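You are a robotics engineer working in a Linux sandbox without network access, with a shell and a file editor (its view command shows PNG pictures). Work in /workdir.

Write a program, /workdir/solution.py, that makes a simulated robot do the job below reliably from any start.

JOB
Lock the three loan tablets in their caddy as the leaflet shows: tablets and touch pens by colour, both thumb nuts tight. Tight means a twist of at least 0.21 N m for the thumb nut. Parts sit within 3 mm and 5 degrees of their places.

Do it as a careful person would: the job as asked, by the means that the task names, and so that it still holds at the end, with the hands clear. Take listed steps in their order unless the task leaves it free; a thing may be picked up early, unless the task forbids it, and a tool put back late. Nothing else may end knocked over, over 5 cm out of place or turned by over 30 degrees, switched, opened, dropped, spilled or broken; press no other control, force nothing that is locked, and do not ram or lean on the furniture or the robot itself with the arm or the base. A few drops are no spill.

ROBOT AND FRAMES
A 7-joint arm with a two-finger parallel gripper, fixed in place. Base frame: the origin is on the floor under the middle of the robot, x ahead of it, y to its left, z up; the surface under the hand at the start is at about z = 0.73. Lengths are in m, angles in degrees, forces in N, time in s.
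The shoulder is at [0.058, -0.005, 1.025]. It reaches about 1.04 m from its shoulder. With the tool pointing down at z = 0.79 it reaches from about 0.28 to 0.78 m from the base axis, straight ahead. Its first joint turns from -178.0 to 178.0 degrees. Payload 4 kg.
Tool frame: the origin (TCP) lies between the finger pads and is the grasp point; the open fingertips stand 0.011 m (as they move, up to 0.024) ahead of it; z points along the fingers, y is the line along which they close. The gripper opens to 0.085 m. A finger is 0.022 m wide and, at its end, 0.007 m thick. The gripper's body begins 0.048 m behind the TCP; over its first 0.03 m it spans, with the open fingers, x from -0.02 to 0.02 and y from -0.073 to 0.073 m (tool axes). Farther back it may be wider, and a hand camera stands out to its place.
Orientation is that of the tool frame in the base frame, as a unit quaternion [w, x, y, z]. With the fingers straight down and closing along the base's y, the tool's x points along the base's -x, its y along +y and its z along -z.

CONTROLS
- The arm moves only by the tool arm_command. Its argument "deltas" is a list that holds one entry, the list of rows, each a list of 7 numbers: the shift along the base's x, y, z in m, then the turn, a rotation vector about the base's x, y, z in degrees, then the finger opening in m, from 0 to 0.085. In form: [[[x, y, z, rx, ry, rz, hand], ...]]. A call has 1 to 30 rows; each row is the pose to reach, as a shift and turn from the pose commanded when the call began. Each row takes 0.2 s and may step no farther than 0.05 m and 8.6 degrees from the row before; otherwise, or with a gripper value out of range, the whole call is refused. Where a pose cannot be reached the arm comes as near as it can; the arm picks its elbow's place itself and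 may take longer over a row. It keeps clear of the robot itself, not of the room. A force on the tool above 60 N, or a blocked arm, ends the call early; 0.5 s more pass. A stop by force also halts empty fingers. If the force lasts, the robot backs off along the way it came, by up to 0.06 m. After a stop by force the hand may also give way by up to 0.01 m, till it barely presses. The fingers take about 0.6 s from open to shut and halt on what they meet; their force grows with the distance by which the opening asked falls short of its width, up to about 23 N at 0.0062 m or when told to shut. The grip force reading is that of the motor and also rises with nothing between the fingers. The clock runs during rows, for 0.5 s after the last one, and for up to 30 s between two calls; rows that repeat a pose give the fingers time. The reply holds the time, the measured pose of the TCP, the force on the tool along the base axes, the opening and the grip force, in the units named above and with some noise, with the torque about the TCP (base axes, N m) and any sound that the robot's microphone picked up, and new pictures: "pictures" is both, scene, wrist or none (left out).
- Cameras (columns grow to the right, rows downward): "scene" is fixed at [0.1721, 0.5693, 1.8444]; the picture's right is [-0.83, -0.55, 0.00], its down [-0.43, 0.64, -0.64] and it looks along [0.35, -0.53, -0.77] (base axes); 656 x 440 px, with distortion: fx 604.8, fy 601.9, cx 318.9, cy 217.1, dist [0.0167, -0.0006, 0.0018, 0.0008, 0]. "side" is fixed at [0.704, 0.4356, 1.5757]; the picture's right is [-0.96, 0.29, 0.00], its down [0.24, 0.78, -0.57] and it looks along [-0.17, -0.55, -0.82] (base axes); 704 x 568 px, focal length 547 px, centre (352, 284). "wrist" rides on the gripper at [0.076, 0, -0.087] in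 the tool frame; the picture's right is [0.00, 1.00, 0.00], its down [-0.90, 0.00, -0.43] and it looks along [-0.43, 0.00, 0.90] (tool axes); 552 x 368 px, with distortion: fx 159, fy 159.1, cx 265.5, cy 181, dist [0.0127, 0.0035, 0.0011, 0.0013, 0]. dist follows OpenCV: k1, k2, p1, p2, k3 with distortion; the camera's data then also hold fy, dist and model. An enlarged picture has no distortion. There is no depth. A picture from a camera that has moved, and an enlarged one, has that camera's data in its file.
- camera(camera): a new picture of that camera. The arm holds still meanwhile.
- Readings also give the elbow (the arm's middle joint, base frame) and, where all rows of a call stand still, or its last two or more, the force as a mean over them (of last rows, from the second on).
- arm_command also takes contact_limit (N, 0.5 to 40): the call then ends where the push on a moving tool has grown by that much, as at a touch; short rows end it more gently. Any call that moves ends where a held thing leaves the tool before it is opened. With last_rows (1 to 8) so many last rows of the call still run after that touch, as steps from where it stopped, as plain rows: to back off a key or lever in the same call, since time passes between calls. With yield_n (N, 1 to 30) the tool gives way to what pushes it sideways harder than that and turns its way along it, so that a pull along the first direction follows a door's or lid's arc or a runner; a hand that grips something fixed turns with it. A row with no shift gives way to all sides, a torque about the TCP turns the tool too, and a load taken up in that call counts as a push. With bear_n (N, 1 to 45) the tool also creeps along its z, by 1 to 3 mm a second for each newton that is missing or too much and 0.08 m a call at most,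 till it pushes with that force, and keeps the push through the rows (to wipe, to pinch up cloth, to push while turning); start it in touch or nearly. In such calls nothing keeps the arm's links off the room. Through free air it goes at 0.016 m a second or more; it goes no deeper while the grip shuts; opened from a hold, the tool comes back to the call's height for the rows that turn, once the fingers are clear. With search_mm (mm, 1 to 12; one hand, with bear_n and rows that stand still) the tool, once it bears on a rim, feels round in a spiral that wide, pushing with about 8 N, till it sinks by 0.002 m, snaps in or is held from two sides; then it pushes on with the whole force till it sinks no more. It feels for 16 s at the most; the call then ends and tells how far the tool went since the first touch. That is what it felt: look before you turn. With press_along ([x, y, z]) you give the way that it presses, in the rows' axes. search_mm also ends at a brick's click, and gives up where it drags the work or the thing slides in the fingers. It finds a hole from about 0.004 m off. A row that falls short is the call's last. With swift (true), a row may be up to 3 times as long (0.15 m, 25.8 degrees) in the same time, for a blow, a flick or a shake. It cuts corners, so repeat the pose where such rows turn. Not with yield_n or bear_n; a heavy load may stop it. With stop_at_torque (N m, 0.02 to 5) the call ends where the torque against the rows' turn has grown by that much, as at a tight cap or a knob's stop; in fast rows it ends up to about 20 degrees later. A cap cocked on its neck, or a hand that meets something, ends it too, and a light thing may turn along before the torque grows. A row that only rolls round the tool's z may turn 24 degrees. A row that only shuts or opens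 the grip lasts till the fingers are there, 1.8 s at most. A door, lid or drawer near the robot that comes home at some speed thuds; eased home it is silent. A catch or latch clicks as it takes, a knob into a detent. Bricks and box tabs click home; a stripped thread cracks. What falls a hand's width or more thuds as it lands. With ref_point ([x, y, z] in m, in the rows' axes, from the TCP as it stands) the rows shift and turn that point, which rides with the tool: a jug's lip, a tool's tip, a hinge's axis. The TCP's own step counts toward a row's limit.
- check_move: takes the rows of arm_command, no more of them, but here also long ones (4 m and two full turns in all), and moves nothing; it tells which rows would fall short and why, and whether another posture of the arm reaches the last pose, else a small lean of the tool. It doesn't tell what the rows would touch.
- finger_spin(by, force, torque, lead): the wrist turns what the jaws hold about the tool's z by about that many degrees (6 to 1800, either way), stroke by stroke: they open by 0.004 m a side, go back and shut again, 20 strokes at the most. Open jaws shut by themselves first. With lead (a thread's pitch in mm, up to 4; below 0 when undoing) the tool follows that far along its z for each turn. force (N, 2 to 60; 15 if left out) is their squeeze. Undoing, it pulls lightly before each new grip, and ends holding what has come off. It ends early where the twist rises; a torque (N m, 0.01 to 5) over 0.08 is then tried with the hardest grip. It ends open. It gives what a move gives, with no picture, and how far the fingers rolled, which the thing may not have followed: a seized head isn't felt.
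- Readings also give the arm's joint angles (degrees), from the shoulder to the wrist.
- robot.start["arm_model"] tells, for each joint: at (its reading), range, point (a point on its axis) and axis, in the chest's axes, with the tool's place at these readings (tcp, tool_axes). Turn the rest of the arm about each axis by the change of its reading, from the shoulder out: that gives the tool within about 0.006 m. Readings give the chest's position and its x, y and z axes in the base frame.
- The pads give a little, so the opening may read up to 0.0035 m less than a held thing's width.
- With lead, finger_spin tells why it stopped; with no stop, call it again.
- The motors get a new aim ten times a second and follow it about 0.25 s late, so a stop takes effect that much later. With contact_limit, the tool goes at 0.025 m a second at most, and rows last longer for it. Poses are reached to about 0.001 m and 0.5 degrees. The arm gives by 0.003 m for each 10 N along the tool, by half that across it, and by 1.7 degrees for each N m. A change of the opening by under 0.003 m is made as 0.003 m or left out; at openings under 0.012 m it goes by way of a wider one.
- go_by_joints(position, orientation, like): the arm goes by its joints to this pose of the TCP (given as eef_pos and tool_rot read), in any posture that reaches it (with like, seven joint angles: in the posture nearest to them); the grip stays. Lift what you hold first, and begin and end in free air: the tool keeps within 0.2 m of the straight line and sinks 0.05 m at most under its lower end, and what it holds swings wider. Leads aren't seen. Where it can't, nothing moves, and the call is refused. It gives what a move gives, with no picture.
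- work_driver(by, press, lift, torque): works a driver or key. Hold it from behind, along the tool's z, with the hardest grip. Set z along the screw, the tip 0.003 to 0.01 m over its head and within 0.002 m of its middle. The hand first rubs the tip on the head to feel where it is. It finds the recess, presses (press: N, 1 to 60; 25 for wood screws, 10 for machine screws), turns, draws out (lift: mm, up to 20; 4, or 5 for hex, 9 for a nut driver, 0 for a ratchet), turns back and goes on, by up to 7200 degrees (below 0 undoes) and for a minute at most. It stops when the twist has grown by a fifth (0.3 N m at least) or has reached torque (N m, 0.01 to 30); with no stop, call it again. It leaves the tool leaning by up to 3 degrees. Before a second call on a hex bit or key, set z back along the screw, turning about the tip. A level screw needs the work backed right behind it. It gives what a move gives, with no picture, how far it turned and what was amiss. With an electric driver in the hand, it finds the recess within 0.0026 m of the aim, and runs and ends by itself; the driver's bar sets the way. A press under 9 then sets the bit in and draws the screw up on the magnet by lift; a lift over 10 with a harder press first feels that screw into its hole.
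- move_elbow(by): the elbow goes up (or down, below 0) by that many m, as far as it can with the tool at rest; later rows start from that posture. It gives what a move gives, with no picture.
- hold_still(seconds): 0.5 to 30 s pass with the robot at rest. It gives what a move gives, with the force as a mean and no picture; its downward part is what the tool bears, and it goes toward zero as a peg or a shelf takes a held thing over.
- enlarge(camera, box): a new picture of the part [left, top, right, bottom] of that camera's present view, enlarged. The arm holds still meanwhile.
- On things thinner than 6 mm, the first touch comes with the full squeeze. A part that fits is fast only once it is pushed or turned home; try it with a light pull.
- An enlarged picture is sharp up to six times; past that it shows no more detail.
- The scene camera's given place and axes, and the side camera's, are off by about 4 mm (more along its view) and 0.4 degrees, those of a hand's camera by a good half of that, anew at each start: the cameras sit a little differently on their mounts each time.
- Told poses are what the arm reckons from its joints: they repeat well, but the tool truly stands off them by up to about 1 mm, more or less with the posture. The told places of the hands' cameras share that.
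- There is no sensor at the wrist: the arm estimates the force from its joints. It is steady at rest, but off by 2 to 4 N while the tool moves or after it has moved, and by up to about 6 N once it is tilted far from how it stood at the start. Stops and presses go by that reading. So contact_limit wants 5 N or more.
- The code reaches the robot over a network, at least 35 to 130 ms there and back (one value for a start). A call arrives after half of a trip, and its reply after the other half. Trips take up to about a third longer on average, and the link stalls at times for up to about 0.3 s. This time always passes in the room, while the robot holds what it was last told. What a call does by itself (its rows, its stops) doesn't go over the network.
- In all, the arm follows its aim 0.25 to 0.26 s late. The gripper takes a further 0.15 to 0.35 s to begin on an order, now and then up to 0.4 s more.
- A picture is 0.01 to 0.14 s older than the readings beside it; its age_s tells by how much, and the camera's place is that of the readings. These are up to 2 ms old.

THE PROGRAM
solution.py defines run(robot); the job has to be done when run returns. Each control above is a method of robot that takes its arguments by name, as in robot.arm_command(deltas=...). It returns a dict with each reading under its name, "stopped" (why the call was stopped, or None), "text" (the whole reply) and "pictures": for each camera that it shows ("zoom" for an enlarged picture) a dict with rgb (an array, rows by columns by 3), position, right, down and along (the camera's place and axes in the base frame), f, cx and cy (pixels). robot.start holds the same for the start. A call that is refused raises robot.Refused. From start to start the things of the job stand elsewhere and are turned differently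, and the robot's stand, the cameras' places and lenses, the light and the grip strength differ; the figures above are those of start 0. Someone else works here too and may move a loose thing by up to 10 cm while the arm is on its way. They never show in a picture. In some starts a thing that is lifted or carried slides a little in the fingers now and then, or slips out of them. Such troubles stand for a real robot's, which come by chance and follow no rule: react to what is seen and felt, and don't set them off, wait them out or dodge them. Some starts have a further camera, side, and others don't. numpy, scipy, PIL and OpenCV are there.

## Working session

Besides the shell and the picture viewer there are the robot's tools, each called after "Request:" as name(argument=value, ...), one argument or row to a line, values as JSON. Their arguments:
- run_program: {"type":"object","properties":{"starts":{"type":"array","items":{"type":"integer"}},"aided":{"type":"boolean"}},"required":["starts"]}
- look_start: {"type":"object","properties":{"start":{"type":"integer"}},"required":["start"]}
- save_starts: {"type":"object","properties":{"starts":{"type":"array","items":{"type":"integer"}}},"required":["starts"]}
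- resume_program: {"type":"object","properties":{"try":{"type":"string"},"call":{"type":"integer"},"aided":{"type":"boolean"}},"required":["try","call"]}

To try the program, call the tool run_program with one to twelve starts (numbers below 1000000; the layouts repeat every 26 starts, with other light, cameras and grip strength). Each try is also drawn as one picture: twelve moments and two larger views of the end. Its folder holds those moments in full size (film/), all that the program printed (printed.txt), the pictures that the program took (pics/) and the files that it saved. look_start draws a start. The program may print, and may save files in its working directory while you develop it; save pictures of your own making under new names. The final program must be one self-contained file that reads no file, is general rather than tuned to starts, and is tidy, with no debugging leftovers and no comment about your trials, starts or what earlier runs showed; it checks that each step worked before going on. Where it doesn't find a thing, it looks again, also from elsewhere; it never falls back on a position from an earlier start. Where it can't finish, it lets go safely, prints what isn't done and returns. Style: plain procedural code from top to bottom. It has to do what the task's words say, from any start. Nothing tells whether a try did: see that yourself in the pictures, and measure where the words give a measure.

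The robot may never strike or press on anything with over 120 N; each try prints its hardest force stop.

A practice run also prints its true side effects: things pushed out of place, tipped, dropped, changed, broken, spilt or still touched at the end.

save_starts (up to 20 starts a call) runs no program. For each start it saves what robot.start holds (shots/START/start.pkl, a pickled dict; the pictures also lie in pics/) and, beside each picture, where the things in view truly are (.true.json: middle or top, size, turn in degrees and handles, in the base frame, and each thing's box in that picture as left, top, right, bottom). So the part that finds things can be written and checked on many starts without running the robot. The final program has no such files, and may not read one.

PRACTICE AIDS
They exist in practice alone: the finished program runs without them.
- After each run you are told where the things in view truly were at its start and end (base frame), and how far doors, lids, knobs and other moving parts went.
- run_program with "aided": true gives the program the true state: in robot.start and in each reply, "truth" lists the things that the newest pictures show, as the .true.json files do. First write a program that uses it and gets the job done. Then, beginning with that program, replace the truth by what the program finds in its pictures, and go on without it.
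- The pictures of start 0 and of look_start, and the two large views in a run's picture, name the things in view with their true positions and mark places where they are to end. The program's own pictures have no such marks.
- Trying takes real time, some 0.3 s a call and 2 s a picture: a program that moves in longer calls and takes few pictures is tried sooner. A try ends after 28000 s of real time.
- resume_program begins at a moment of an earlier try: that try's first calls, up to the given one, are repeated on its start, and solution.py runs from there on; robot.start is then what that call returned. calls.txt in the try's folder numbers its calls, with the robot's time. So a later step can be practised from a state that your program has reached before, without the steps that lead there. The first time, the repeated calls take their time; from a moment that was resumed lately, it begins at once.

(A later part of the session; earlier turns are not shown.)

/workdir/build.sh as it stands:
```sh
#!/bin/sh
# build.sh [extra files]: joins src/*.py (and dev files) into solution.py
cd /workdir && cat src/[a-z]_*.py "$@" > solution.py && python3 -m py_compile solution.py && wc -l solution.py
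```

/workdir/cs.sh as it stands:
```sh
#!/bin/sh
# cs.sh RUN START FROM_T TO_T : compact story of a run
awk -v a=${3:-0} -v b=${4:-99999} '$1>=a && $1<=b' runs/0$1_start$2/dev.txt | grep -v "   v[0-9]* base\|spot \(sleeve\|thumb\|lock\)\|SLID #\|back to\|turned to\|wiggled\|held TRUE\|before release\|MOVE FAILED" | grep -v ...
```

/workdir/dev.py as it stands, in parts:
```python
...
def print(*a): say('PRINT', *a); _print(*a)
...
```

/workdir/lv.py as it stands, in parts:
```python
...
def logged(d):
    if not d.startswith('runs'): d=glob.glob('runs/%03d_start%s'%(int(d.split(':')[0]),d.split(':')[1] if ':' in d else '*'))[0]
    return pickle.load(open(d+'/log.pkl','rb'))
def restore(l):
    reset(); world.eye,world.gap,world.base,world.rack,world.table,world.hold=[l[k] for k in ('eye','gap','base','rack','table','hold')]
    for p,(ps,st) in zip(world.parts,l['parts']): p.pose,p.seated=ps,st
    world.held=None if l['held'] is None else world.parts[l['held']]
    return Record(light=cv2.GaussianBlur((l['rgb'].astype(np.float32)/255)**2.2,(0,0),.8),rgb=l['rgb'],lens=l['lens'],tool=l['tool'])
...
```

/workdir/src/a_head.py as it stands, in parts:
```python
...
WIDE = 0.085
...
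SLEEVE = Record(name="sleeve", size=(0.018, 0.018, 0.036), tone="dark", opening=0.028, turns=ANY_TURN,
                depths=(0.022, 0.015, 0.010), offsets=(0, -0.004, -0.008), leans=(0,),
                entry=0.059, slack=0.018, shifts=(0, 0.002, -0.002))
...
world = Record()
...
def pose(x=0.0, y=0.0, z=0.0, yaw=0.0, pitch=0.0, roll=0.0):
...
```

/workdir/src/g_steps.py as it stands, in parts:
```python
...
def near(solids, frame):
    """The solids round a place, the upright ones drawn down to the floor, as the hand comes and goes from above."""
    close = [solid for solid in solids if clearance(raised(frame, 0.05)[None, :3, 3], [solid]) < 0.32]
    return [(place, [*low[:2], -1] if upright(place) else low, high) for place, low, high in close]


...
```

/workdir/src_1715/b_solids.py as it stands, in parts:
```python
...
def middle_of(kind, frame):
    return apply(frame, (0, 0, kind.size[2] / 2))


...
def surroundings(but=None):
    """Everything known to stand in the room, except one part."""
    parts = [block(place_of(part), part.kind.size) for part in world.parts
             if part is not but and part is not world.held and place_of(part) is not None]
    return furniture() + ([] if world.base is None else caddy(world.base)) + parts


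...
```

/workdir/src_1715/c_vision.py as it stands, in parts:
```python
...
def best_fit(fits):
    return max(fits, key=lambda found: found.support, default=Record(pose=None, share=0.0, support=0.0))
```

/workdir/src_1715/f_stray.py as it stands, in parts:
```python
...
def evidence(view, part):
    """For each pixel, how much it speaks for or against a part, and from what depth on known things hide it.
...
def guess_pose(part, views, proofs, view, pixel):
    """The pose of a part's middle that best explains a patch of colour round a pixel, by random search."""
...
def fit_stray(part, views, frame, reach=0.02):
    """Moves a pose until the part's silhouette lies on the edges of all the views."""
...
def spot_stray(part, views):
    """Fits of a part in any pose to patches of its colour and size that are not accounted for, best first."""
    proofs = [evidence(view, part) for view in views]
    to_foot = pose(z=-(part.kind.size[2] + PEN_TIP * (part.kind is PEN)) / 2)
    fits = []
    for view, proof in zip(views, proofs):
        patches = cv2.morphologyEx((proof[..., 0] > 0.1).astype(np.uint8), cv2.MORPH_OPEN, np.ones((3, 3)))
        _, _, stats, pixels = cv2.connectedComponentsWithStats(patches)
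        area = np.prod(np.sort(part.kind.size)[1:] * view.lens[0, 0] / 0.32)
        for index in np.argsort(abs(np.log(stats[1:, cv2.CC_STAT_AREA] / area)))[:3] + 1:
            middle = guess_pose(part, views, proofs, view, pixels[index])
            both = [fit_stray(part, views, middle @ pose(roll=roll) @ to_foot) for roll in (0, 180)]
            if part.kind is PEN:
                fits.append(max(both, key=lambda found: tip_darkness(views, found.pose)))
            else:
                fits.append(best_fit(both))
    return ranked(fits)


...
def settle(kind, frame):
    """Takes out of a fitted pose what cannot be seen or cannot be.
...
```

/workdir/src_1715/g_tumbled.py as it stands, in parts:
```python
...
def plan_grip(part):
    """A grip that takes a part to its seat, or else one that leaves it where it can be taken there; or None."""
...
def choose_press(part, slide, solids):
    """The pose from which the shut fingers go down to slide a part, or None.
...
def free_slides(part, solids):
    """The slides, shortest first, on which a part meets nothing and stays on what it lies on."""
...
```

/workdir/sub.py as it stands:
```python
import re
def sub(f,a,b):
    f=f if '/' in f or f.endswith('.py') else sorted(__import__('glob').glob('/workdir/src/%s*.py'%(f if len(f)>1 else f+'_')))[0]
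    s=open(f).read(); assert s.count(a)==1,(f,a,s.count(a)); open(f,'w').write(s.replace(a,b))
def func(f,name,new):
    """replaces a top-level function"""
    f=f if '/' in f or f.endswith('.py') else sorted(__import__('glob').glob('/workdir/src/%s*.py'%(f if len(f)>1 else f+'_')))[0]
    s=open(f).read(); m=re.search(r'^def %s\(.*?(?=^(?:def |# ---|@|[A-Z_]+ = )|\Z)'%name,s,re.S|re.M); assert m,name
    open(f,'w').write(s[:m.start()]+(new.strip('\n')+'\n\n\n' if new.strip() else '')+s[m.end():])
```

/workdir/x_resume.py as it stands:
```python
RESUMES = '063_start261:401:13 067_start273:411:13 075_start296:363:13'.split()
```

```bash
cd /workdir && export OMP_NUM_THREADS=1 OPENBLAS_NUM_THREADS=1 && cat lv.py | head -60; grep -n "def ranked" -A14 src/c_vision.py; cat > tA2.py <<'EOF'
from lv import *
L = logged('runs/090_start326')
for n in (112, 124):
    V = [restore(L[k]) for k in range(n, n + 4)]; part = world.parts[11]
    proofs = [evidence(view, part) for view in V]
    to_foot = pose(z=-(part.kind.size[2]) / 2)
    for view, proof in zip(V, proofs):
        patches = cv2.morphologyEx((proof[..., 0] > 0.1).astype(np.uint8), cv2.MORPH_OPEN, np.ones((3, 3)))
        _, lab, stats, pixels = cv2.connectedComponentsWithStats(patches)
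        area = np.prod(np.sort(part.kind.size)[1:] * view.lens[0, 0] / 0.32)
        dist = cv2.distanceTransform(patches, cv2.DIST_L2, 5)
        t = time.time()
        for index in np.argsort(abs(np.log(stats[1:, cv2.CC_STAT_AREA] / area)))[:8] + 1:
            middle = guess_pose(part, V, proofs, view, pixels[index])
            f = best_fit([fit_stray(part, V, middle @ pose(roll=roll) @ to_foot) for roll in (0, 180)])
            c = middle_of(part.kind, f.pose)
            print(n, index, 'area %.2f thick %.1f mm' % (stats[index, 4] / area, 2000 * dist[lab == index].max() * 0.32 / view.lens[0, 0]), np.round(c, 3), 'tilt %.0f sh %.2f su %.2f' % (np.degrees(np.arccos(f.pose[2, 2])), f.share, f.support), '<<<' if norm(c[:2] - (0.761, 0.212)) < 0.03 else '')
        print('%.1f s' % (time.time() - t))
EOF
python3 tA2.py
```

```text
"""lv.py RUN view[,view..] [cols] [height] [nofit]: shows logged views with their best fit"""
from off import *
def logged(d):
    if not d.startswith('runs'): d=glob.glob('runs/%03d_start%s'%(int(d.split(':')[0]),d.split(':')[1] if ':' in d else '*'))[0]
    return pickle.load(open(d+'/log.pkl','rb'))
def restore(l):
    reset(); world.eye,world.gap,world.base,world.rack,world.table,world.hold=[l[k] for k in ('eye','gap','base','rack','table','hold')]
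    for p,(ps,st) in zip(world.parts,l['parts']): p.pose,p.seated=ps,st
    world.held=None if l['held'] is None else world.parts[l['held']]
    return Record(light=cv2.GaussianBlur((l['rgb'].astype(np.float32)/255)**2.2,(0,0),.8),rgb=l['rgb'],lens=l['lens'],tool=l['tool'])
def show(l,n,fits=True):
    v=restore(l); im=cv2.resize(v.rgb[:,:,::-1],None,fx=2,fy=2,interpolation=cv2.INTER_CUBIC)
    if fits and l['fits']:
        s,o,f,e=l['fits'][0]; draw(v,o,f,col=(255,128,0),im=im)
        if e is not None:
            for q,m in zip(*e): cv2.circle(im,(int((2*q[0]+.5)*8),int((2*q[1]+.5)*8)),8,(0,255,0) if abs(m)<.0005 else (0,0,255),-1,cv2.LINE_AA,3)
    cv2.putText(im,'%s %s %s'%(n,l['tag'],'%.2f'%l['fits'][0][0] if l['fits'] else ''),(5,30),0,1,(0,255,255),2)
    return im
if __name__=='__main__':
    ims=[]
    for spec in sys.argv[1].split('+'):
        r,ns=spec.split('/'); L=logged(r)
        for n in ns.split(','):
            for k in (range(int(n.split('-')[0]),int(n.split('-')[1])+1) if '-' in n else [int(n)]): ims.append(show(L[k],k,len(sys.argv)<5))
    tile(ims,'pics/t.png',int(sys.argv[2]) if len(sys.argv)>2 else 3,int(sys.argv[3]) if len(sys.argv)>3 else 400)
244:def ranked(fits):
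245-    return sorted(fits, key=lambda found: -found.support)
246-
247-
248-def best_fit(fits):
249-    return max(fits, key=lambda found: found.support, default=Record(pose=None, share=0.0, support=0.0))
250-
251-
112 2 area 0.76 thick 8.5 mm [0.68 0.31 0.74] tilt 52 sh 0.38 su 0.24 
112 8 area 1.64 thick 7.9 mm [0.64 0.1  0.81] tilt 16 sh 0.24 su 0.16 
112 6 area 1.65 thick 7.9 mm [0.65 0.14 0.76] tilt 98 sh 0.33 su 0.28 
112 7 area 1.68 thick 7.9 mm [0.62 0.12 0.76] tilt 143 sh 0.35 su 0.15 
112 11 area 0.55 thick 15.2 mm [ 0.65 -0.14  0.76] tilt 119 sh 0.47 su 0.25 
112 1 area 1.97 thick 33.8 mm [0.76 0.21 0.74] tilt 89 sh 0.68 su 0.66 <<<
112 12 area 0.21 thick 11.3 mm [0.4  0.48 0.72] tilt 71 sh 0.70 su 0.11 
112 4 area 14.12 thick 49.6 mm [ 0.75 -0.17  0.78] tilt 64 sh 0.18 su 0.16 
6.9 s
112 7 area 0.84 thick 9.7 mm [0.49 0.53 0.76] tilt 139 sh 0.47 su 0.12 
112 15 area 0.79 thick 18.8 mm [ 0.72 -0.17  0.77] tilt 106 sh 0.38 su 0.28 
112 17 area 0.76 thick 9.1 mm [ 0.74 -0.17  0.78] tilt 136 sh 0.32 su 0.29 
112 3 area 1.39 thick 24.6 mm [0.76 0.21 0.74] tilt 91 sh 0.67 su 0.65 <<<
112 2 area 0.58 thick 11.7 mm [1.   0.16 0.8 ] tilt 67 sh 0.19 su 0.01 
112 8 area 0.48 thick 9.1 mm [ 0.69 -0.12  0.74] tilt 92 sh 0.57 su 0.30 
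112 14 area 0.42 thick 9.7 mm [ 0.76 -0.2   0.76] tilt 67 sh 0.25 su 0.23 
112 19 area 0.20 thick 6.5 mm [0.42 0.23 0.8 ] tilt 79 sh 0.05 su 0.01 
6.7 s
112 8 area 1.06 thick 8.0 mm [0.66 0.14 0.76] tilt 90 sh 0.42 su 0.27 
112 6 area 0.92 thick 8.0 mm [0.66 0.12 0.75] tilt 133 sh 0.31 su 0.05 
112 11 area 1.40 thick 42.8 mm [0.52 0.57 0.73] tilt 83 sh 0.40 su 0.15 
112 7 area 1.78 thick 8.0 mm [0.64 0.08 0.76] tilt 146 sh 0.30 su 0.15 
112 2 area 2.28 thick 34.8 mm [0.76 0.21 0.74] tilt 89 sh 0.68 su 0.66 <<<
112 5 area 2.46 thick 17.6 mm [0.68 0.31 0.73] tilt 130 sh 0.40 su 0.22 
112 4 area 0.17 thick 5.4 mm [0.7  0.14 0.76] tilt 68 sh 0.28 su 0.11 
112 3 area 0.12 thick 5.4 mm [0.76 0.21 0.74] tilt 166 sh 0.38 su 0.35 <<<
4.9 s
112 10 area 1.25 thick 8.9 mm [ 0.69 -0.11  0.74] tilt 90 sh 0.58 su 0.31 
112 8 area 2.20 thick 8.3 mm [0.61 0.1  0.81] tilt 136 sh 0.29 su 0.16 
112 6 area 2.34 thick 8.3 mm [0.62 0.12 0.76] tilt 32 sh 0.35 su 0.15 
112 5 area 2.37 thick 8.3 mm [0.6  0.15 0.74] tilt 119 sh 1.00 su 0.00 
112 15 area 0.33 thick 14.8 mm [ 0.52 -0.31  0.79] tilt 80 sh 0.00 su 0.00 
112 1 area 3.26 thick 40.8 mm [0.76 0.21 0.74] tilt 91 sh 0.68 su 0.67 <<<
112 16 area 0.26 thick 9.5 mm [ 0.53 -0.37  0.79] tilt 80 sh 0.00 su 0.00 
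112 13 area 4.87 thick 32.5 mm [0.42 0.35 0.74] tilt 56 sh 0.46 su 0.13 
3.3 s
124 10 area 1.05 thick 12.8 mm [0.47 0.56 0.74] tilt 74 sh 0.40 su 0.30 
124 14 area 0.92 thick 16.3 mm [ 0.75 -0.12  0.8 ] tilt 120 sh 0.31 su 0.14 
124 20 area 0.86 thick 18.1 mm [ 0.74 -0.1   0.81] tilt 83 sh 0.22 su 0.12 
124 3 area 1.43 thick 26.3 mm [0.76 0.21 0.74] tilt 91 sh 0.70 su 0.70 <<<
124 12 area 0.54 thick 9.3 mm [ 0.71 -0.12  0.74] tilt 91 sh 0.63 su 0.28 
124 7 area 0.48 thick 5.8 mm [0.69 0.14 0.76] tilt 152 sh 0.19 su 0.12 
124 21 area 0.30 thick 11.7 mm [ 0.75 -0.12  0.8 ] tilt 121 sh 0.31 su 0.14 
124 2 area 0.26 thick 14.6 mm [1.   0.15 0.82] tilt 40 sh 0.89 su 0.03 
4.3 s
124 6 area 0.93 thick 8.2 mm [0.68 0.28 0.76] tilt 143 sh 0.25 su 0.23 
124 9 area 1.08 thick 12.3 mm [0.46 0.55 0.75] tilt 84 sh 0.24 su 0.16 
124 14 area 0.47 thick 6.5 mm [0.69 0.07 0.73] tilt 30 sh 0.00 su 0.00 
124 16 area 0.47 thick 12.9 mm [0.34 0.53 0.74] tilt 72 sh 0.57 su 0.07 
124 3 area 2.62 thick 32.3 mm [0.76 0.21 0.74] tilt 91 sh 0.71 su 0.71 <<<
124 17 area 3.00 thick 29.4 mm [0.44 0.33 0.74] tilt 121 sh 0.37 su 0.22 
124 11 area 0.33 thick 6.5 mm [0.68 0.12 0.74] tilt 163 sh 0.36 su 0.08 
124 13 area 0.25 thick 10.6 mm [0.42 0.5  0.75] tilt 47 sh 0.34 su 0.15 
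3.7 s
124 2 area 0.96 thick 7.9 mm [0.69 0.28 0.76] tilt 27 sh 0.25 su 0.22 
124 13 area 1.24 thick 15.7 mm [0.47 0.55 0.74] tilt 49 sh 0.35 su 0.26 
124 7 area 1.40 thick 7.9 mm [0.64 0.08 0.74] tilt 42 sh 0.66 su 0.06 
124 6 area 1.48 thick 7.9 mm [0.65 0.11 0.76] tilt 40 sh 0.32 su 0.18 
124 4 area 1.51 thick 7.9 mm [0.64 0.15 0.74] tilt 42 sh 0.22 su 0.09 
124 1 area 1.93 thick 32.0 mm [0.76 0.21 0.74] tilt 90 sh 0.70 su 0.70 <<<
124 11 area 0.50 thick 16.8 mm [ 0.65 -0.12  0.74] tilt 90 sh 0.65 su 0.16 
124 10 area 3.28 thick 65.0 mm [0.54 0.53 0.8 ] tilt 59 sh 0.28 su 0.18 
3.9 s
124 7 area 1.44 thick 6.4 mm [0.64 0.08 0.74] tilt 165 sh 0.27 su 0.06 
124 6 area 1.53 thick 6.4 mm [0.64 0.12 0.78] tilt 36 sh 0.28 su 0.21 
124 8 area 0.61 thick 6.4 mm [0.43 0.48 0.75] tilt 52 sh 0.33 su 0.11 
124 5 area 1.90 thick 6.4 mm [0.63 0.15 0.75] tilt 42 sh 0.23 su 0.09 
124 15 area 0.41 thick 10.4 mm [0.35 0.44 0.75] tilt 122 sh 0.69 su 0.17 
124 10 area 2.48 thick 12.8 mm [ 0.71 -0.09  0.76] tilt 92 sh 0.35 su 0.28 
124 2 area 2.77 thick 38.3 mm [0.76 0.21 0.74] tilt 90 sh 0.71 su 0.71 <<<
124 12 area 3.27 thick 43.6 mm [0.44 0.33 0.74] tilt 60 sh 0.37 su 0.22 
3.9 s
```

```bash
cd /workdir && export OMP_NUM_THREADS=1 OPENBLAS_NUM_THREADS=1 && cp -r src src_1735 && python3 - <<'EOF'
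from sub import *
sub('f_stray', """        for index in np.argsort(abs(np.log(stats[1:, cv2.CC_STAT_AREA] / area)))[:3] + 1:
""", """        count = 8 if part.kind is SLEEVE else 3         # shadows and slots are as dark as a sleeve
        for index in np.argsort(abs(np.log(stats[1:, cv2.CC_STAT_AREA] / area)))[:count] + 1:
""")
EOF
sh build.sh dev.py; cat > tA3.py <<'EOF'
from lv import *
L = logged('runs/090_start326')
V = [restore(L[k]) for k in range(112, 116)]; part = world.parts[11]
F = spot_stray(part, V)
print([round(f.support, 2) for f in F[:6]])
part.pose = settle(part.kind, F[0].pose); part.seated = False
print(np.round(part.pose, 3), np.round(inv(world.rack) @ part.pose, 3))
world.tried = []; world.opening = WIDE
t = time.time(); g = plan_grip(part); print(g and (g.ease, g.seat), time.time() - t)
if g is None:
    start, solids = part.pose, near(surroundings(part), part.pose)
    for k, slide in enumerate(free_slides(part, solids)):
        tool = choose_press(part, slide, solids)
        part.pose = slide(1) @ start
        grip = None if tool is None else plan_grip(part)
        part.pose = start
        if grip is not None and grip.ease > 2.5:
            print('slide', k, np.round((slide(1) @ start - start)[:3, 3], 3), time.time() - t); break
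    else: print('none', time.time() - t)
EOF
python3 tA3.py; cat res.sh; cat x.py; sh cs.sh 90 326 0 100000 | tail -40
```

```text
2249 solution.py
[np.float64(0.67), np.float64(0.66), np.float64(0.66), np.float64(0.65), np.float64(0.35), np.float64(0.31)]
[[ 0.    1.    0.04  0.76]
 [-0.02  0.04 -1.    0.23]
 [-1.    0.    0.02  0.74]
 [ 0.    0.    0.    1.  ]] [[ 0.    1.    0.04  0.15]
 [-0.02  0.04 -1.    0.12]
 [-1.    0.    0.02  0.01]
 [ 0.    0.    0.    1.  ]]
(np.float64(3.665497134310561), None) 0.37594008445739746
#!/bin/sh
# res.sh "folder:call:index ..." [file]: builds a program that installs one part from any of these resumed moments
echo "RESUMES = '$1'.split()" > /workdir/x_resume.py
sh /workdir/build.sh dev.py rs.py x_resume.py ${2:-x.py}
def _run(robot):
    def when(spec):
        folder, call, _ = spec.split(':')
        return float(open('/workdir/runs/%s/calls.txt' % folder).read().split('\n')[int(call) - 1].split()[1])
    folder, call, index = min(RESUMES, key=lambda spec: abs(when(spec) - robot.start['clock'])).split(':'); call, index = int(call), int(index)
    resume_state(robot, folder, call)
    part = world.parts[index]
    if part.pose is None:
        part.pose = [l['parts'][index][0] for l in pickle.load(open('/workdir/runs/%s/log.pkl' % folder, 'rb')) if l['parts'][index][0] is not None and l['call'] <= call][-1]
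    L = pickle.load(open('/workdir/runs/%s/log.pkl' % folder, 'rb'))
    part.home = [l['parts'][index][0] for l in L if l['parts'][index][0] is not None][0] if index > 3 else world.rack @ pose(0, RACK_DIVIDERS[0], RACK_FLOOR)
    part.fell = pose(*world.tool[:3, 3], heading(world.tool) + 180 * (part.home[:3, 0] @ direction(heading(world.tool)) < 0))
    install(part)
    print('installed', robot.n)
1881.7 v214 spot stray [([119, -761, 2], 0.37), ([119, -761, 2], 0.36), ([119, -761, 2], 0.36)] cpu 9.8
1903.5 v218 stray sleeve [ 121.5 -767. -13.3] axis [ 7.2 27.4 49.8] 0.30 0.30 TRUE [169. 195. 272.5] tilt 0
1914.2 v222 stray sleeve [ 120.8 -760.8 -6.9] axis [-5.2 3.4 57. ] 0.44 0.44 TRUE [278.9 175.5 161.6] tilt 0
1928.0 v226 spot stray [([-108, -866, 1], 0.46), ([-107, -866, 2], 0.45), ([-108, -866, 2], 0.45)] cpu 7.6
1947.0 v230 stray sleeve [-107.9 -866.3 3.2] axis [-57. -0. -5.5] 0.49 0.49 TRUE [-112.3 -435.1 -152.9] tilt 0
1959.2 v234 stray sleeve [-107.9 -866.2 3.3] axis [-57.2 -0. -3.2] 0.51 0.51 TRUE [-113.4 -436.3 -148.2] tilt 0
1980.4 v238 spot stray [([157, -392, 29], 0.4), ([-53, -543, 11], 0.36), ([-55, -533, 11], 0.3)] cpu 9.9
2004.3 v242 stray sleeve [ 157.9 -389.6 25.4] axis [-5. 57.1 0.1] 0.32 0.31 TRUE [-102.3 127.9 -29.9] tilt 0
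2017.9 v246 stray sleeve [ -57.4 -541.9 13.7] axis [-56.2 -3.5 10.8] 0.30 0.30 TRUE [-132.8 -102.7 -74.5] tilt 0
2034.6 v250 spot stray [([122, -764, 14], 0.19), ([122, -764, 14], 0.19), ([95, -590, 28], 0.17)] cpu 9.2
2057.3 v254 stray sleeve [ 118.6 -762.5 33.4] axis [-5.7 -6.7 56.6] 0.32 0.32 TRUE [-73.4 341.9 63.2] tilt 0
2067.8 v258 stray sleeve [ 119.6 -762.8 33.7] axis [-3.4 -8.6 56.6] 0.33 0.33 TRUE [-77.5 343.8 48.5] tilt 0
2067.8 PRINT sleeve: it was not found
2270.5 v280 spot stray [([117, -758, 15], 0.41), ([117, -758, 15], 0.4), ([-109, -864, 6], 0.37)] cpu 10.1
2291.6 v284 stray sleeve [ 122.7 -760.4 -6. ] axis [-11. 2.8 56.2] 0.43 0.43 TRUE [-62.8 321.8 164.7] tilt 0
2302.0 v288 stray sleeve [ 120.8 -760.8 -5.5] axis [-5.6 4.5 56.9] 0.50 0.50 TRUE [-75.5 317.6 166.9] tilt 0
2317.1 v292 spot stray [([117, -759, 15], 0.41), ([117, -758, 15], 0.4), ([43, -923, 1], 0.26)] cpu 12.9
2340.9 v296 stray sleeve [ 118.1 -757.8 37. ] axis [-1.6 2.7 57.2] 0.37 0.37 TRUE [-88.7 320.5 108.7] tilt 0
2351.5 v300 stray sleeve [ 123. -760.7 -6.9] axis [-11.3 2.6 56.1] 0.41 0.41 TRUE [-60.4 323. 164.8] tilt 0
2370.4 v304 spot stray [([-52, -540, 15], 0.28), ([18, -27, 85], 0.2), ([-9, -358, 96], 0.18)] cpu 11.3
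2395.4 v308 stray sleeve [ -56.3 -542.8 17.1] axis [-44.6 -9.6 34.6] 0.37 0.37 TRUE [-140.4 -113. -21.5] tilt 0
2412.3 v312 stray sleeve [ 18.8 -24.6 92.2] axis [-57.3 -0.2 0.2] 0.21 0.21 TRUE [ 82.1 -120.2 -138.3] tilt 90
2433.2 v316 spot stray [([20, -416, 35], 0.32), ([20, -415, 35], 0.32), ([35, -60, 23], 0.25)] cpu 11.3
2458.4 v320 stray sleeve [ 23.4 -412.7 25.1] axis [-57. -4.8 -2.6] 0.53 0.28 TRUE [-99.8 30.1 -13.2] tilt 0
2471.3 v324 stray sleeve [ 20.6 -412.8 23.9] axis [57.1 4.8 0.7] 0.54 0.30 TRUE [-100.9 -31.6 12.8] tilt 0
2488.1 v328 spot stray [([119, -761, 2], 0.37), ([119, -761, 2], 0.36), ([119, -761, 2], 0.36)] cpu 13.2
2513.3 v332 stray sleeve [ 120.5 -765.8 -5.3] axis [-2.9 20.4 53.5] 0.32 0.32 TRUE [224.3 160.5 248.1] tilt 0
2524.0 v336 stray sleeve [ 120. -762.2 -6.4] axis [-2.1 8.7 56.6] 0.45 0.45 TRUE [261.4 179.7 186.5] tilt 0
2537.8 v340 spot stray [([-107, -866, 2], 0.49), ([-107, -866, 2], 0.48), ([-107, -866, 2], 0.47)] cpu 9.5
2558.7 v344 stray sleeve [-112.4 -866.5 2.2] axis [-57.2 -0.4 -3.5] 0.47 0.47 TRUE [-123.3 -432.8 -156.7] tilt 0
2570.9 v348 stray sleeve [-112.6 -866.3 2.6] axis [-57.2 -0.4 -2.7] 0.49 0.49 TRUE [-125.7 -432.6 -154.7] tilt 0
2592.2 v352 spot stray [([-56, -546, 3], 0.26), ([-49, -535, 16], 0.25), ([145, -446, 104], 0.25)] cpu 11.7
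2616.3 v356 stray sleeve [ -61. -547.6 5.1] axis [ 18. 31.7 -44.2] 0.22 0.22 TRUE [-186.2 -55.1 -0.5] tilt 0
2629.6 v360 stray sleeve [ -49.7 -537.7 17.6] axis [-27.7 33.1 -37.7] 0.23 0.23 TRUE [ -86.7 -142.9 -51.2] tilt 0
2646.1 v364 spot stray [([-85, -566, 13], 0.37), ([123, -764, 13], 0.18), ([-104, -876, 1], 0.18)] cpu 11.2
2670.7 v368 stray sleeve [ -85.1 -566.2 15.7] axis [-44.3 -34. -13. ] 0.42 0.42 TRUE [ -69.5 -34.9 -197.5] tilt 0
2670.7 PRINT sleeve: it was not found
2675.1 PRINT Stopped at sleeve: it was not found.
2675.1 PRINT Not done: sleeve, lock bar, thumb nut, thumb nut
2675.1 END
```

```bash
cd /workdir && sh cs.sh 90 326 0 100000 | grep -n "PRINT\|spot stray" | head -8; cat rs.py; grep -n "" runs/090_start326/calls.txt | awk '$2>1230 && $2<1330' | cut -c1-150 | head -60; cat runs/089_start325/printed.txt; cat runs/089_start331/printed.txt; cat runs/089_start326/printed.txt
```

```text
175:1070.8 PRINT sleeve: the arm was stopped on its way (stopped in row 11: the held thing left the tool; 
176:1280.1 v112 spot stray [([81, -231, 13], 0.31), ([138, -287, 53], 0.29), ([116, -287, 34], 0.28)] cpu 11.0
179:1336.5 v124 spot stray [([-139, 440, 13], 0.3), ([-134, 430, 12], 0.26), ([78, 165, 31], 0.23)] cpu 9.5
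182:1396.7 v136 spot stray [([-52, -540, 15], 0.37), ([124, -651, 18], 0.26), ([19, -58, 30], 0.26)] cpu 10.4
190:1670.0 v167 spot stray [([117, -759, 14], 0.39), ([90, -937, 23], 0.28), ([-108, -867, 7], 0.27)] cpu 9.4
193:1714.6 v178 spot stray [([117, -758, 15], 0.39), ([117, -759, 14], 0.36), ([-110, -869, 5], 0.28)] cpu 10.6
196:1766.0 v190 spot stray [([-53, -540, 16], 0.36), ([12, 3, 43], 0.26), ([156, 91, 3], 0.21)] cpu 8.2
199:1827.5 v202 spot stray [([9, -412, 30], 0.25), ([9, -412, 30], 0.24), ([153, -376, 33], 0.21)] cpu 10.8

# ---- resuming from a logged state (development only)
def resume_state(robot, folder, call):
    begin(robot)
    entry = [l for l in pickle.load(open('/workdir/runs/%s/log.pkl' % folder, 'rb')) if l['call'] <= call][-1]
    world.eye, world.base, world.rack, world.table = [entry[k] for k in ('eye', 'base', 'rack', 'table')]
    for p, (ps, st) in zip(world.parts, entry['parts']): p.pose, p.seated = ps, st
    world.truth = entry['truth']
469:469 1231.4 s arm_command
470:470 1231.5 s enlarge
471:471 1238.8 s arm_command
472:472 1244.3 s arm_command
473:473 1249.7 s arm_command
474:474 1249.9 s enlarge
475:475 1254.8 s arm_command
476:476 1255.0 s enlarge
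477:477 1261.8 s arm_command
478:478 1268.1 s arm_command
479:479 1268.2 s enlarge
480:480 1271.2 s arm_command
481:481 1271.3 s enlarge
482:482 1276.0 s arm_command
483:483 1276.2 s enlarge
484:484 1280.1 s arm_command
485:485 1280.2 s enlarge
486:486 1295.5 s arm_command
487:487 1295.6 s enlarge
488:488 1298.0 s arm_command
489:489 1298.1 s enlarge
490:490 1301.8 s arm_command
491:491 1301.9 s enlarge
492:492 1305.0 s arm_command
493:493 1305.2 s enlarge
494:494 1308.7 s arm_command
495:495 1308.9 s enlarge
496:496 1311.2 s arm_command
497:497 1311.3 s enlarge
498:498 1315.0 s arm_command
499:499 1315.2 s enlarge
500:500 1318.3 s arm_command
501:501 1318.4 s enlarge
502:502 1325.6 s arm_command
503:503 1325.7 s enlarge
504:504 1328.5 s arm_command
505:505 1328.6 s enlarge
pink tablet: the arm was stopped on its way (stopped in row 6: the held thing left the tool; the commanded pose is now the measured one)
teal touch pen: the arm was stopped on its way (stopped in row 15: the held thing left the tool; the commanded pose is now the measured one)
teal touch pen: the camera cannot be brought over the place
teal touch pen: the camera cannot be brought over the place
teal touch pen: the camera cannot be brought over the place
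teal touch pen: the camera cannot be brought over the place
teal touch pen: the camera cannot be brought over the place
teal touch pen: the camera cannot be brought over the place
teal touch pen: the camera cannot be brought over the place
teal touch pen: the camera cannot be brought over the place
teal touch pen: the camera cannot be brought over the place
teal touch pen: the camera cannot be brought over the place
teal touch pen: the camera cannot be brought over the place
Done: the tablets are locked in their caddy.
thumb nut: the post is no longer where it was
thumb nut: it did not come up between the fingers
Done: the tablets are locked in their caddy.
sleeve: the arm was stopped on its way (stopped in row 8: the held thing left the tool; the commanded pose is now the measured one)
sleeve: the arm was stopped on its way (stopped in row 25: the held thing left the tool; the commanded pose is now the measured one)
thumb nut: the hand was stopped as it turned (stopped in row 22: the held thing left the tool; the commanded pose is now the measured one)
Done: the tablets are locked in their caddy.
```

```bash
cd /workdir && cat tp.py; grep -n "" runs/089_start325/calls.txt | awk '{print $2,$3,$5}' | awk '$1>330 && $1<560' | tr '\n' ';' | sed 's/arm_command/a/g' | cut -c1-5000; ls runs/089_start325/pics | head -300 | tr '\n' ' ' | cut -c1-3000
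```

```text
import cv2, glob, numpy as np, os, sys
run, a, b = sys.argv[1], int(sys.argv[2]), int(sys.argv[3]); cols = int(sys.argv[4]) if len(sys.argv) > 4 else 5
fs = sorted(glob.glob('/workdir/runs/%s/pics/*_zoom.png' % run), key=lambda f: int(os.path.basename(f).split('_')[0]))
fs = [f for f in fs if a <= int(os.path.basename(f).split('_')[0]) <= b]
w = 1400 // cols; ims = []
for f in fs:
    im = cv2.resize(cv2.imread(f), (w, w * 2 // 3), interpolation=cv2.INTER_AREA); cv2.putText(im, os.path.basename(f).split('_')[0], (5, 20), 0, 0.7, (0, 255, 255), 2); ims.append(im)
while len(ims) % cols: ims.append(ims[0] * 0)
cv2.imwrite('/workdir/pics/tp.png', np.vstack([np.hstack(ims[i:i + cols]) for i in range(0, len(ims), cols)]))
330.9 s ;335.8 s ;338.0 s ;339.6 s ;341.9 s ;343.9 s ;345.6 s ;345.7 s ;346.1 s ;351.0 s ;351.2 s ;353.2 s ;354.8 s ;354.9 s ;356.6 s ;360.6 s ;362.5 s ;365.9 s ;367.4 s ;368.6 s ;370.2 s ;371.4 s ;372.7 s ;373.9 s ;375.2 s ;376.4 s ;378.2 s ;380.6 s ;384.8 s ;384.9 s ;387.1 s ;387.3 s ;389.8 s ;389.9 s ;393.6 s ;393.7 s ;396.7 s ;396.8 s ;400.7 s ;402.4 s ;402.6 s ;404.3 s ;408.4 s ;410.0 s ;413.4 s ;417.1 s ;421.8 s ;425.2 s ;425.4 s ;426.7 s ;430.2 s ;436.8 s ;441.6 s ;443.9 s ;445.5 s ;447.9 s ;449.4 s ;451.3 s ;451.4 s ;451.7 s ;455.7 s ;455.8 s ;457.8 s ;459.5 s ;459.6 s ;461.4 s ;465.5 s ;467.1 s ;470.5 s ;474.3 s ;478.6 s ;482.0 s ;482.1 s ;483.4 s ;486.9 s ;493.5 s ;498.3 s ;500.6 s ;504.6 s ;506.5 s ;509.9 s ;511.5 s ;513.7 s ;515.4 s ;515.6 s ;518.0 s ;518.1 s ;520.3 s ;523.7 s ;530.3 s ;535.2 s ;537.4 s ;539.1 s ;541.5 s ;542.9 s ;544.8 s ;544.9 s ;545.2 s ;550.0 s ;550.2 s ;552.2 s ;553.8 s ;554.0 s ;555.8 s ;559.8 s ;
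000_scene.json 000_scene.png 000_side.json 000_side.png 000_wrist.json 000_wrist.png 001_wrist.json 001_wrist.png 007_zoom.json 007_zoom.png 010_zoom.json 010_zoom.png 012_zoom.json 012_zoom.png 015_zoom.json 015_zoom.png 018_zoom.json 018_zoom.png 021_zoom.json 021_zoom.png 023_zoom.json 023_zoom.png 026_zoom.json 026_zoom.png 028_zoom.json 028_zoom.png 032_zoom.json 032_zoom.png 045_zoom.json 045_zoom.png 058_zoom.json 058_zoom.png 059_zoom.json 059_zoom.png 063_zoom.json 063_zoom.png 067_zoom.json 067_zoom.png 078_zoom.json 078_zoom.png 090_zoom.json 090_zoom.png 091_zoom.json 091_zoom.png 094_zoom.json 094_zoom.png 097_zoom.json 097_zoom.png 107_zoom.json 107_zoom.png 124_zoom.json 124_zoom.png 126_zoom.json 126_zoom.png 138_zoom.json 138_zoom.png 139_zoom.json 139_zoom.png 141_zoom.json 141_zoom.png 144_zoom.json 144_zoom.png 154_zoom.json 154_zoom.png 165_zoom.json 165_zoom.png 166_zoom.json 166_zoom.png 168_zoom.json 168_zoom.png 172_zoom.json 172_zoom.png 189_zoom.json 189_zoom.png 191_zoom.json 191_zoom.png 193_zoom.json 193_zoom.png 195_zoom.json 195_zoom.png 198_zoom.json 198_zoom.png 201_zoom.json 201_zoom.png 210_zoom.json 210_zoom.png 221_zoom.json 221_zoom.png 222_zoom.json 222_zoom.png 224_zoom.json 224_zoom.png 227_zoom.json 227_zoom.png 236_zoom.json 236_zoom.png 249_zoom.json 249_zoom.png 251_zoom.json 251_zoom.png 262_zoom.json 262_zoom.png 263_zoom.json 263_zoom.png 266_zoom.json 266_zoom.png 269_zoom.json 269_zoom.png 277_zoom.json 277_zoom.png 288_zoom.json 288_zoom.png 289_zoom.json 289_zoom.png 292_zoom.json 292_zoom.png 296_zoom.json 296_zoom.png 305_zoom.json 305_zoom.png 315_zoom.json 315_zoom.png 316_zoom.json 316_zoom.png 319_zoom.json 319_zoom.png 322_zoom.json 322_zoom.png 340_zoom.json 340_zoom.png 344_zoom.json 344_zoom.png 345_zoom.json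 345_zoom.png 347_zoom.json 347_zoom.png 349_zoom.json 349_zoom.png 351_zoom.json 351_zoom.png 353_zoom.json 353_zoom.png 355_zoom.json 355_zoom.png 357_zoom.json 357_zoom.png 360_zoom.json 360_zoom.png 362_zoom.json 362_zoom.png 364_zoom.json 364_zoom.png 366_zoom.json 366_zoom.png 368_zoom.json 368_zoom.png 370_zoom.json 370_zoom.png 372_zoom.json 372_zoom.png 374_zoom.json 374_zoom.png 386_zoom.json 386_zoom.png 396_zoom.json 396_zoom.png 405_zoom.json 405_zoom.png 414_zoom.json 414_zoom.png 424_zoom.json 424_zoom.png 433_zoom.json 433_zoom.png 442_zoom.json 442_zoom.png 452_zoom.json 452_zoom.png 461_zoom.json 461_zoom.png 470_zoom.json 470_zoom.png 480_zoom.json 480_zoom.png 489_zoom.json 489_zoom.png 500_zoom.json 500_zoom.png 501_zoom.json 501_zoom.png 504_zoom.json 504_zoom.png 507_zoom.json 507_zoom.png 516_zoom.json 516_zoom.png 526_zoom.json 526_zoom.png 527_zoom.json 527_zoom.png 529_zoom.json 529_zoom.png 530_zoom.json 530_zoom.png 532_zoom.json 532_zoom.png 533_zoom.json 533_zoom.png 535_zoom.json 535_zoom.png 536_zoom.json 536_zoom.png 538_zoom.json 538_zoom.png 541_zoom.json 541_zoom.png 549_zoom.json 549_zoom.png 560_zoom.json 560_zoom.png 561_zoom.json 561_zoom.p
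```

```bash
cd /workdir && sh res.sh "090_start326:469:11" && sed -n 1,80p dev.py
```

```text
2272 solution.py


# ---- development logging (not part of the final program)
import pickle, time, traceback
np.set_printoptions(precision=1, suppress=True, linewidth=200)
LOG = []
TRACK = 1
OUT = open('dev.txt', 'w')
def say(*a):
    OUT.write('%6.1f ' % getattr(world, 'clock', 0) + ' '.join(str(x) for x in a) + '\n'); OUT.flush()
def dif(a, b):
    d = inv(b) @ a; return np.r_[d[:3, 3] * 1000, np.degrees(np.arctan2(d[1, 0], d[0, 0]))]
NAMES = {'divider': 'divider', 'tablet': 'loan tablet', 'touch pen': 'touch pen', 'sleeve': 'spacer sleeve', 'lock bar': 'lock bar', 'thumb nut': 'thumb nut'}
def true_off(kind, frame):
    c = apply(frame, (0, 0, kind.size[2] / 2))
    ts = [t for t in world.truth or [] if t['name'] == NAMES[kind.name]]
    world.off = np.zeros(4)
    if not ts: return ''
    t = min(ts, key=lambda t: norm(t['centre'] - c))
    world.off = np.r_[(t['centre'] - c) @ frame[:3, :3] * 1000, t['tilt'] - np.degrees(np.arccos(min(1, frame[2, 2])))]
    return 'TRUE %s tilt %s' % ((t['centre'] - c) @ frame[:3, :3] * 1000, t['tilt'])
class Spy:
    def __init__(self, robot): self.robot, self.start, self.Refused, self.n = robot, robot.start, robot.Refused, 0
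    def __getattr__(self, name):
        def call(**kw):
            r = getattr(self.robot, name)(**kw); self.n += 1
            if 'clock' in r: world.clock = r['clock']; world.reply = r
            if 'joint angles' in r: world.joints = r['joint angles']
            if r.get('truth') and name in ('enlarge', 'camera'): world.truth = r['truth']
            if 'heard' in r.get('text', ''): say('   SOUND #%d' % self.n, [l for l in r['text'].split('\n') if 'heard' in l])
            if TRACK and r.get('truth') and getattr(world, 'held', None) is not None and not world.held.seated and name == 'arm_command':
                c = r
                world.truth = c['truth']; note(r)
                text = true_off(world.held.kind, world.tool @ inv(world.hold)); now = world.off
                if TRACK > 1 or norm(now - getattr(world, 'was', 0 * now)) > 1.9:
                    say('      SLID #%d' % self.n, world.held.kind.name, [f.name for f in traceback.extract_stack() if f.name not in ('outer', 'call', 'send', 'glide')][-3:], 'z %.0f' % (1000 * world.tool[2, 3]), text, r['ft_force'], r['finger_gap'])
                    world.was = now
            if getattr(world, 'held', None) is None: world.was = np.zeros(4)
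            if name == 'enlarge': world.pic = r['pictures']['zoom']
            if r.get('stopped') or 'search_mm' in kw:
                say('   #%d' % self.n, name, [l for l in r['text'].split('\n') if not l.startswith(('clock', 'eef', 'tool_rot', 'ft_', 'finger_', 'joint', 'elbow', 'chest', 'truth'))][:4])
            return r
        return call
def spy(name, after=None, before=None):
    inner = globals()[name]
    def outer(*a, **k):
        if before: before(*a, **k)
        t = time.process_time()
        r = inner(*a, **k)
        world.took = time.process_time() - t
        if after: after(r, *a, **k)
        return r
    globals()[name] = outer
def _view(v, box):
    v.n = len(LOG); v.rgb = world.pic['rgb']
    stack = [f.name for f in traceback.extract_stack() if f.name not in ('outer', '_view', 'take_view', 'base_view', 'run', '<genexpr>', '<module>')]
    LOG.append(dict(tag='/'.join(stack[-2:]), rgb=world.pic['rgb'], lens=v.lens, tool=v.tool, eye=world.eye.copy(), gap=world.gap, truth=world.truth, call=world.robot.n, fits=[],
                    base=None if world.base is None else world.base.copy(), rack=world.rack, table=world.table, hold=world.hold, held=None if world.held is None else [p is world.held for p in world.parts].index(True),
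                    parts=[(p.pose, p.seated) for p in world.parts]))
spy('enlarged_view', _view)
def _fit(r, view, outline, frame, spread, solids=(), reach=0):
    LOG[view.n]['fits'].append((r.share, outline.astype(np.float32), r.pose, None if r.edges is None else (r.edges.pixels.astype(np.float32), misfit(r.edges, r.pose).astype(np.float32))))
    LOG[view.n]['fits'] = sorted(LOG[view.n]['fits'], key=lambda f: -f[0])[:4]
spy('fit', _fit)
spy('fit_base', lambda r, view, base, *a: say('   v%d base' % view.n, dif(r.pose, base), '%.2f' % r.share) if len(a) == 1 else None)
def _part(r, view, part, frame, solids, *a):
    kind = part.kind
    if solids: say('   v%d' % view.n, kind.name, dif(r.pose, frame), '%.2f' % r.share, true_off(kind, r.pose))
spy('fit_part', _part)
def _cal(r):
    e = inv(CAMERA_MOUNT) @ world.eye; f = norm(e[:3, 2])
    say('calibrated', e[:3, 3] * 1000, np.round(Rotation.from_matrix(e[:3, :3] / [1, 1, f]).as_rotvec(degrees=True), 2).tolist(), 'f %.2f%% table %.1f' % (100 * f - 100, 1000 * (world.table - TABLE)), 'cpu %.1f' % world.took)
spy('calibrate', _cal)
spy('find_base', lambda r: say('base', world.base[:3, 3] * 1000, round(heading(world.base), 1), 'cpu %.1f' % world.took))
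spy('find_rack', lambda r: say('rack', world.rack[:3, 3] * 1000, round(heading(world.rack), 1), 'cpu %.1f' % world.took))
spy('spot_rack', lambda r, view: say('   v%d spot rack' % view.n, r is not None))
spy('spot_base', lambda r, view: say('   v%d spot base %.2f' % (view.n, r.share)))
spy('spot_loose', lambda r, view, part: say('   v%d spot' % view.n, part.kind.name, [(round(float(f.share), 2), (f.pose[:2, 3] * 1000).astype(int).tolist()) for f in r[:4]]))
spy('scoop', before=lambda part, g: say('  SCOOP', g.lean, g.opening, g.next.choice, g.next.start, 'ease %.1f' % g.ease))
spy('grasp', before=lambda part, g: say('  grip', g.choice, g.start, g.seat, 'ease %.1f' % g.ease))
```

Request:
resume_program(
  try="090_start326",
  call=469,
  aided=true,
)

```text
start 326: the program ran to its end; ended at 1935 s after 216 calls; force stops 0; side effects: none; picture: runs/091_start326/film.png
truly, at the start (base frame, m): caddy base middle [0.619, -0.227, 0.815], turned -85.0 degrees; loan tablet middle [0.605, 0.083, 0.803], turned -90.0 degrees; loan tablet middle [0.605, 0.115, 0.803], turned -90.0 degrees; loan tablet middle [0.605, 0.148, 0.803], turned -90.0 degrees; divider middle [0.605, 0.18, 0.776], turned -90.0 degrees; divider middle [0.605, 0.207, 0.776], turned -90.0 degrees; divider middle [0.605, 0.234, 0.776], turned -90.0 degrees; divider middle [0.605, 0.261, 0.776], turned -90.0 degrees; touch pen middle [0.63, 0.32, 0.789], turned -90.0 degrees; touch pen middle [0.67, 0.32, 0.789], turned -90.0 degrees; touch pen middle [0.71, 0.32, 0.789], turned -90.0 degrees; lock bar middle [0.347, -0.109, 0.736], turned -105.0 degrees; spacer sleeve middle [0.46, 0.092, 0.748], turned 105.0 degrees; spacer sleeve middle [0.76, 0.302, 0.748], turned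 -162.0 degrees; thumb nut middle [0.431, -0.007, 0.737], turned 101.0 degrees; thumb nut middle [0.615, -0.001, 0.737], turned 102.0 degrees
truly, at the end (base frame, m): caddy base middle [0.617, -0.227, 0.815], turned -85.0 degrees; loan tablet middle [0.63, -0.225, 0.805], turned -85.0 degrees; loan tablet middle [0.635, -0.265, 0.805], turned -85.0 degrees; loan tablet middle [0.627, -0.186, 0.805], turned -85.0 degrees; divider middle [0.629, -0.206, 0.778], turned -85.0 degrees; divider middle [0.633, -0.246, 0.778], turned -85.0 degrees; divider middle [0.625, -0.166, 0.778], turned -85.0 degrees; divider middle [0.636, -0.286, 0.778], turned -85.0 degrees; touch pen middle [0.506, -0.276, 0.791], turned -115.0 degrees; touch pen middle [0.5, -0.197, 0.791], turned -130.0 degrees; touch pen middle [0.503, -0.236, 0.791], turned -115.0 degrees; lock bar middle [0.347, -0.109, 0.736], turned -105.0 degrees; spacer sleeve middle [0.639, -0.314, 0.858], turned 64.0 degrees; spacer sleeve middle [0.623, -0.138, 0.858], turned -91.0 degrees; thumb nut middle [0.431, -0.007, 0.737], turned 101.0 degrees; thumb nut middle [0.615, -0.001, 0.737], turned 102.0 degrees
sleeve: the fingers shut on nothing
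installed 216
```

```bash
cd /workdir && python3 tp.py 089_start325 370 507 5; sed -n 375,400p runs/089_start325/calls.txt
```

```text
375 904.5 s arm_command
376 907.1 s arm_command
377 908.4 s arm_command
378 909.6 s arm_command
379 910.9 s arm_command
380 912.2 s arm_command
381 915.6 s arm_command
382 915.7 s enlarge
383 917.2 s arm_command
384 921.6 s arm_command
385 924.2 s arm_command
386 925.5 s arm_command
387 926.7 s arm_command
388 927.9 s arm_command
389 929.2 s arm_command
390 932.7 s arm_command
391 932.8 s enlarge
392 934.1 s arm_command
393 938.6 s arm_command
394 941.2 s arm_command
395 942.4 s arm_command
396 943.7 s arm_command
397 944.9 s arm_command
398 946.2 s arm_command
399 949.7 s arm_command
400 949.8 s enlarge
```

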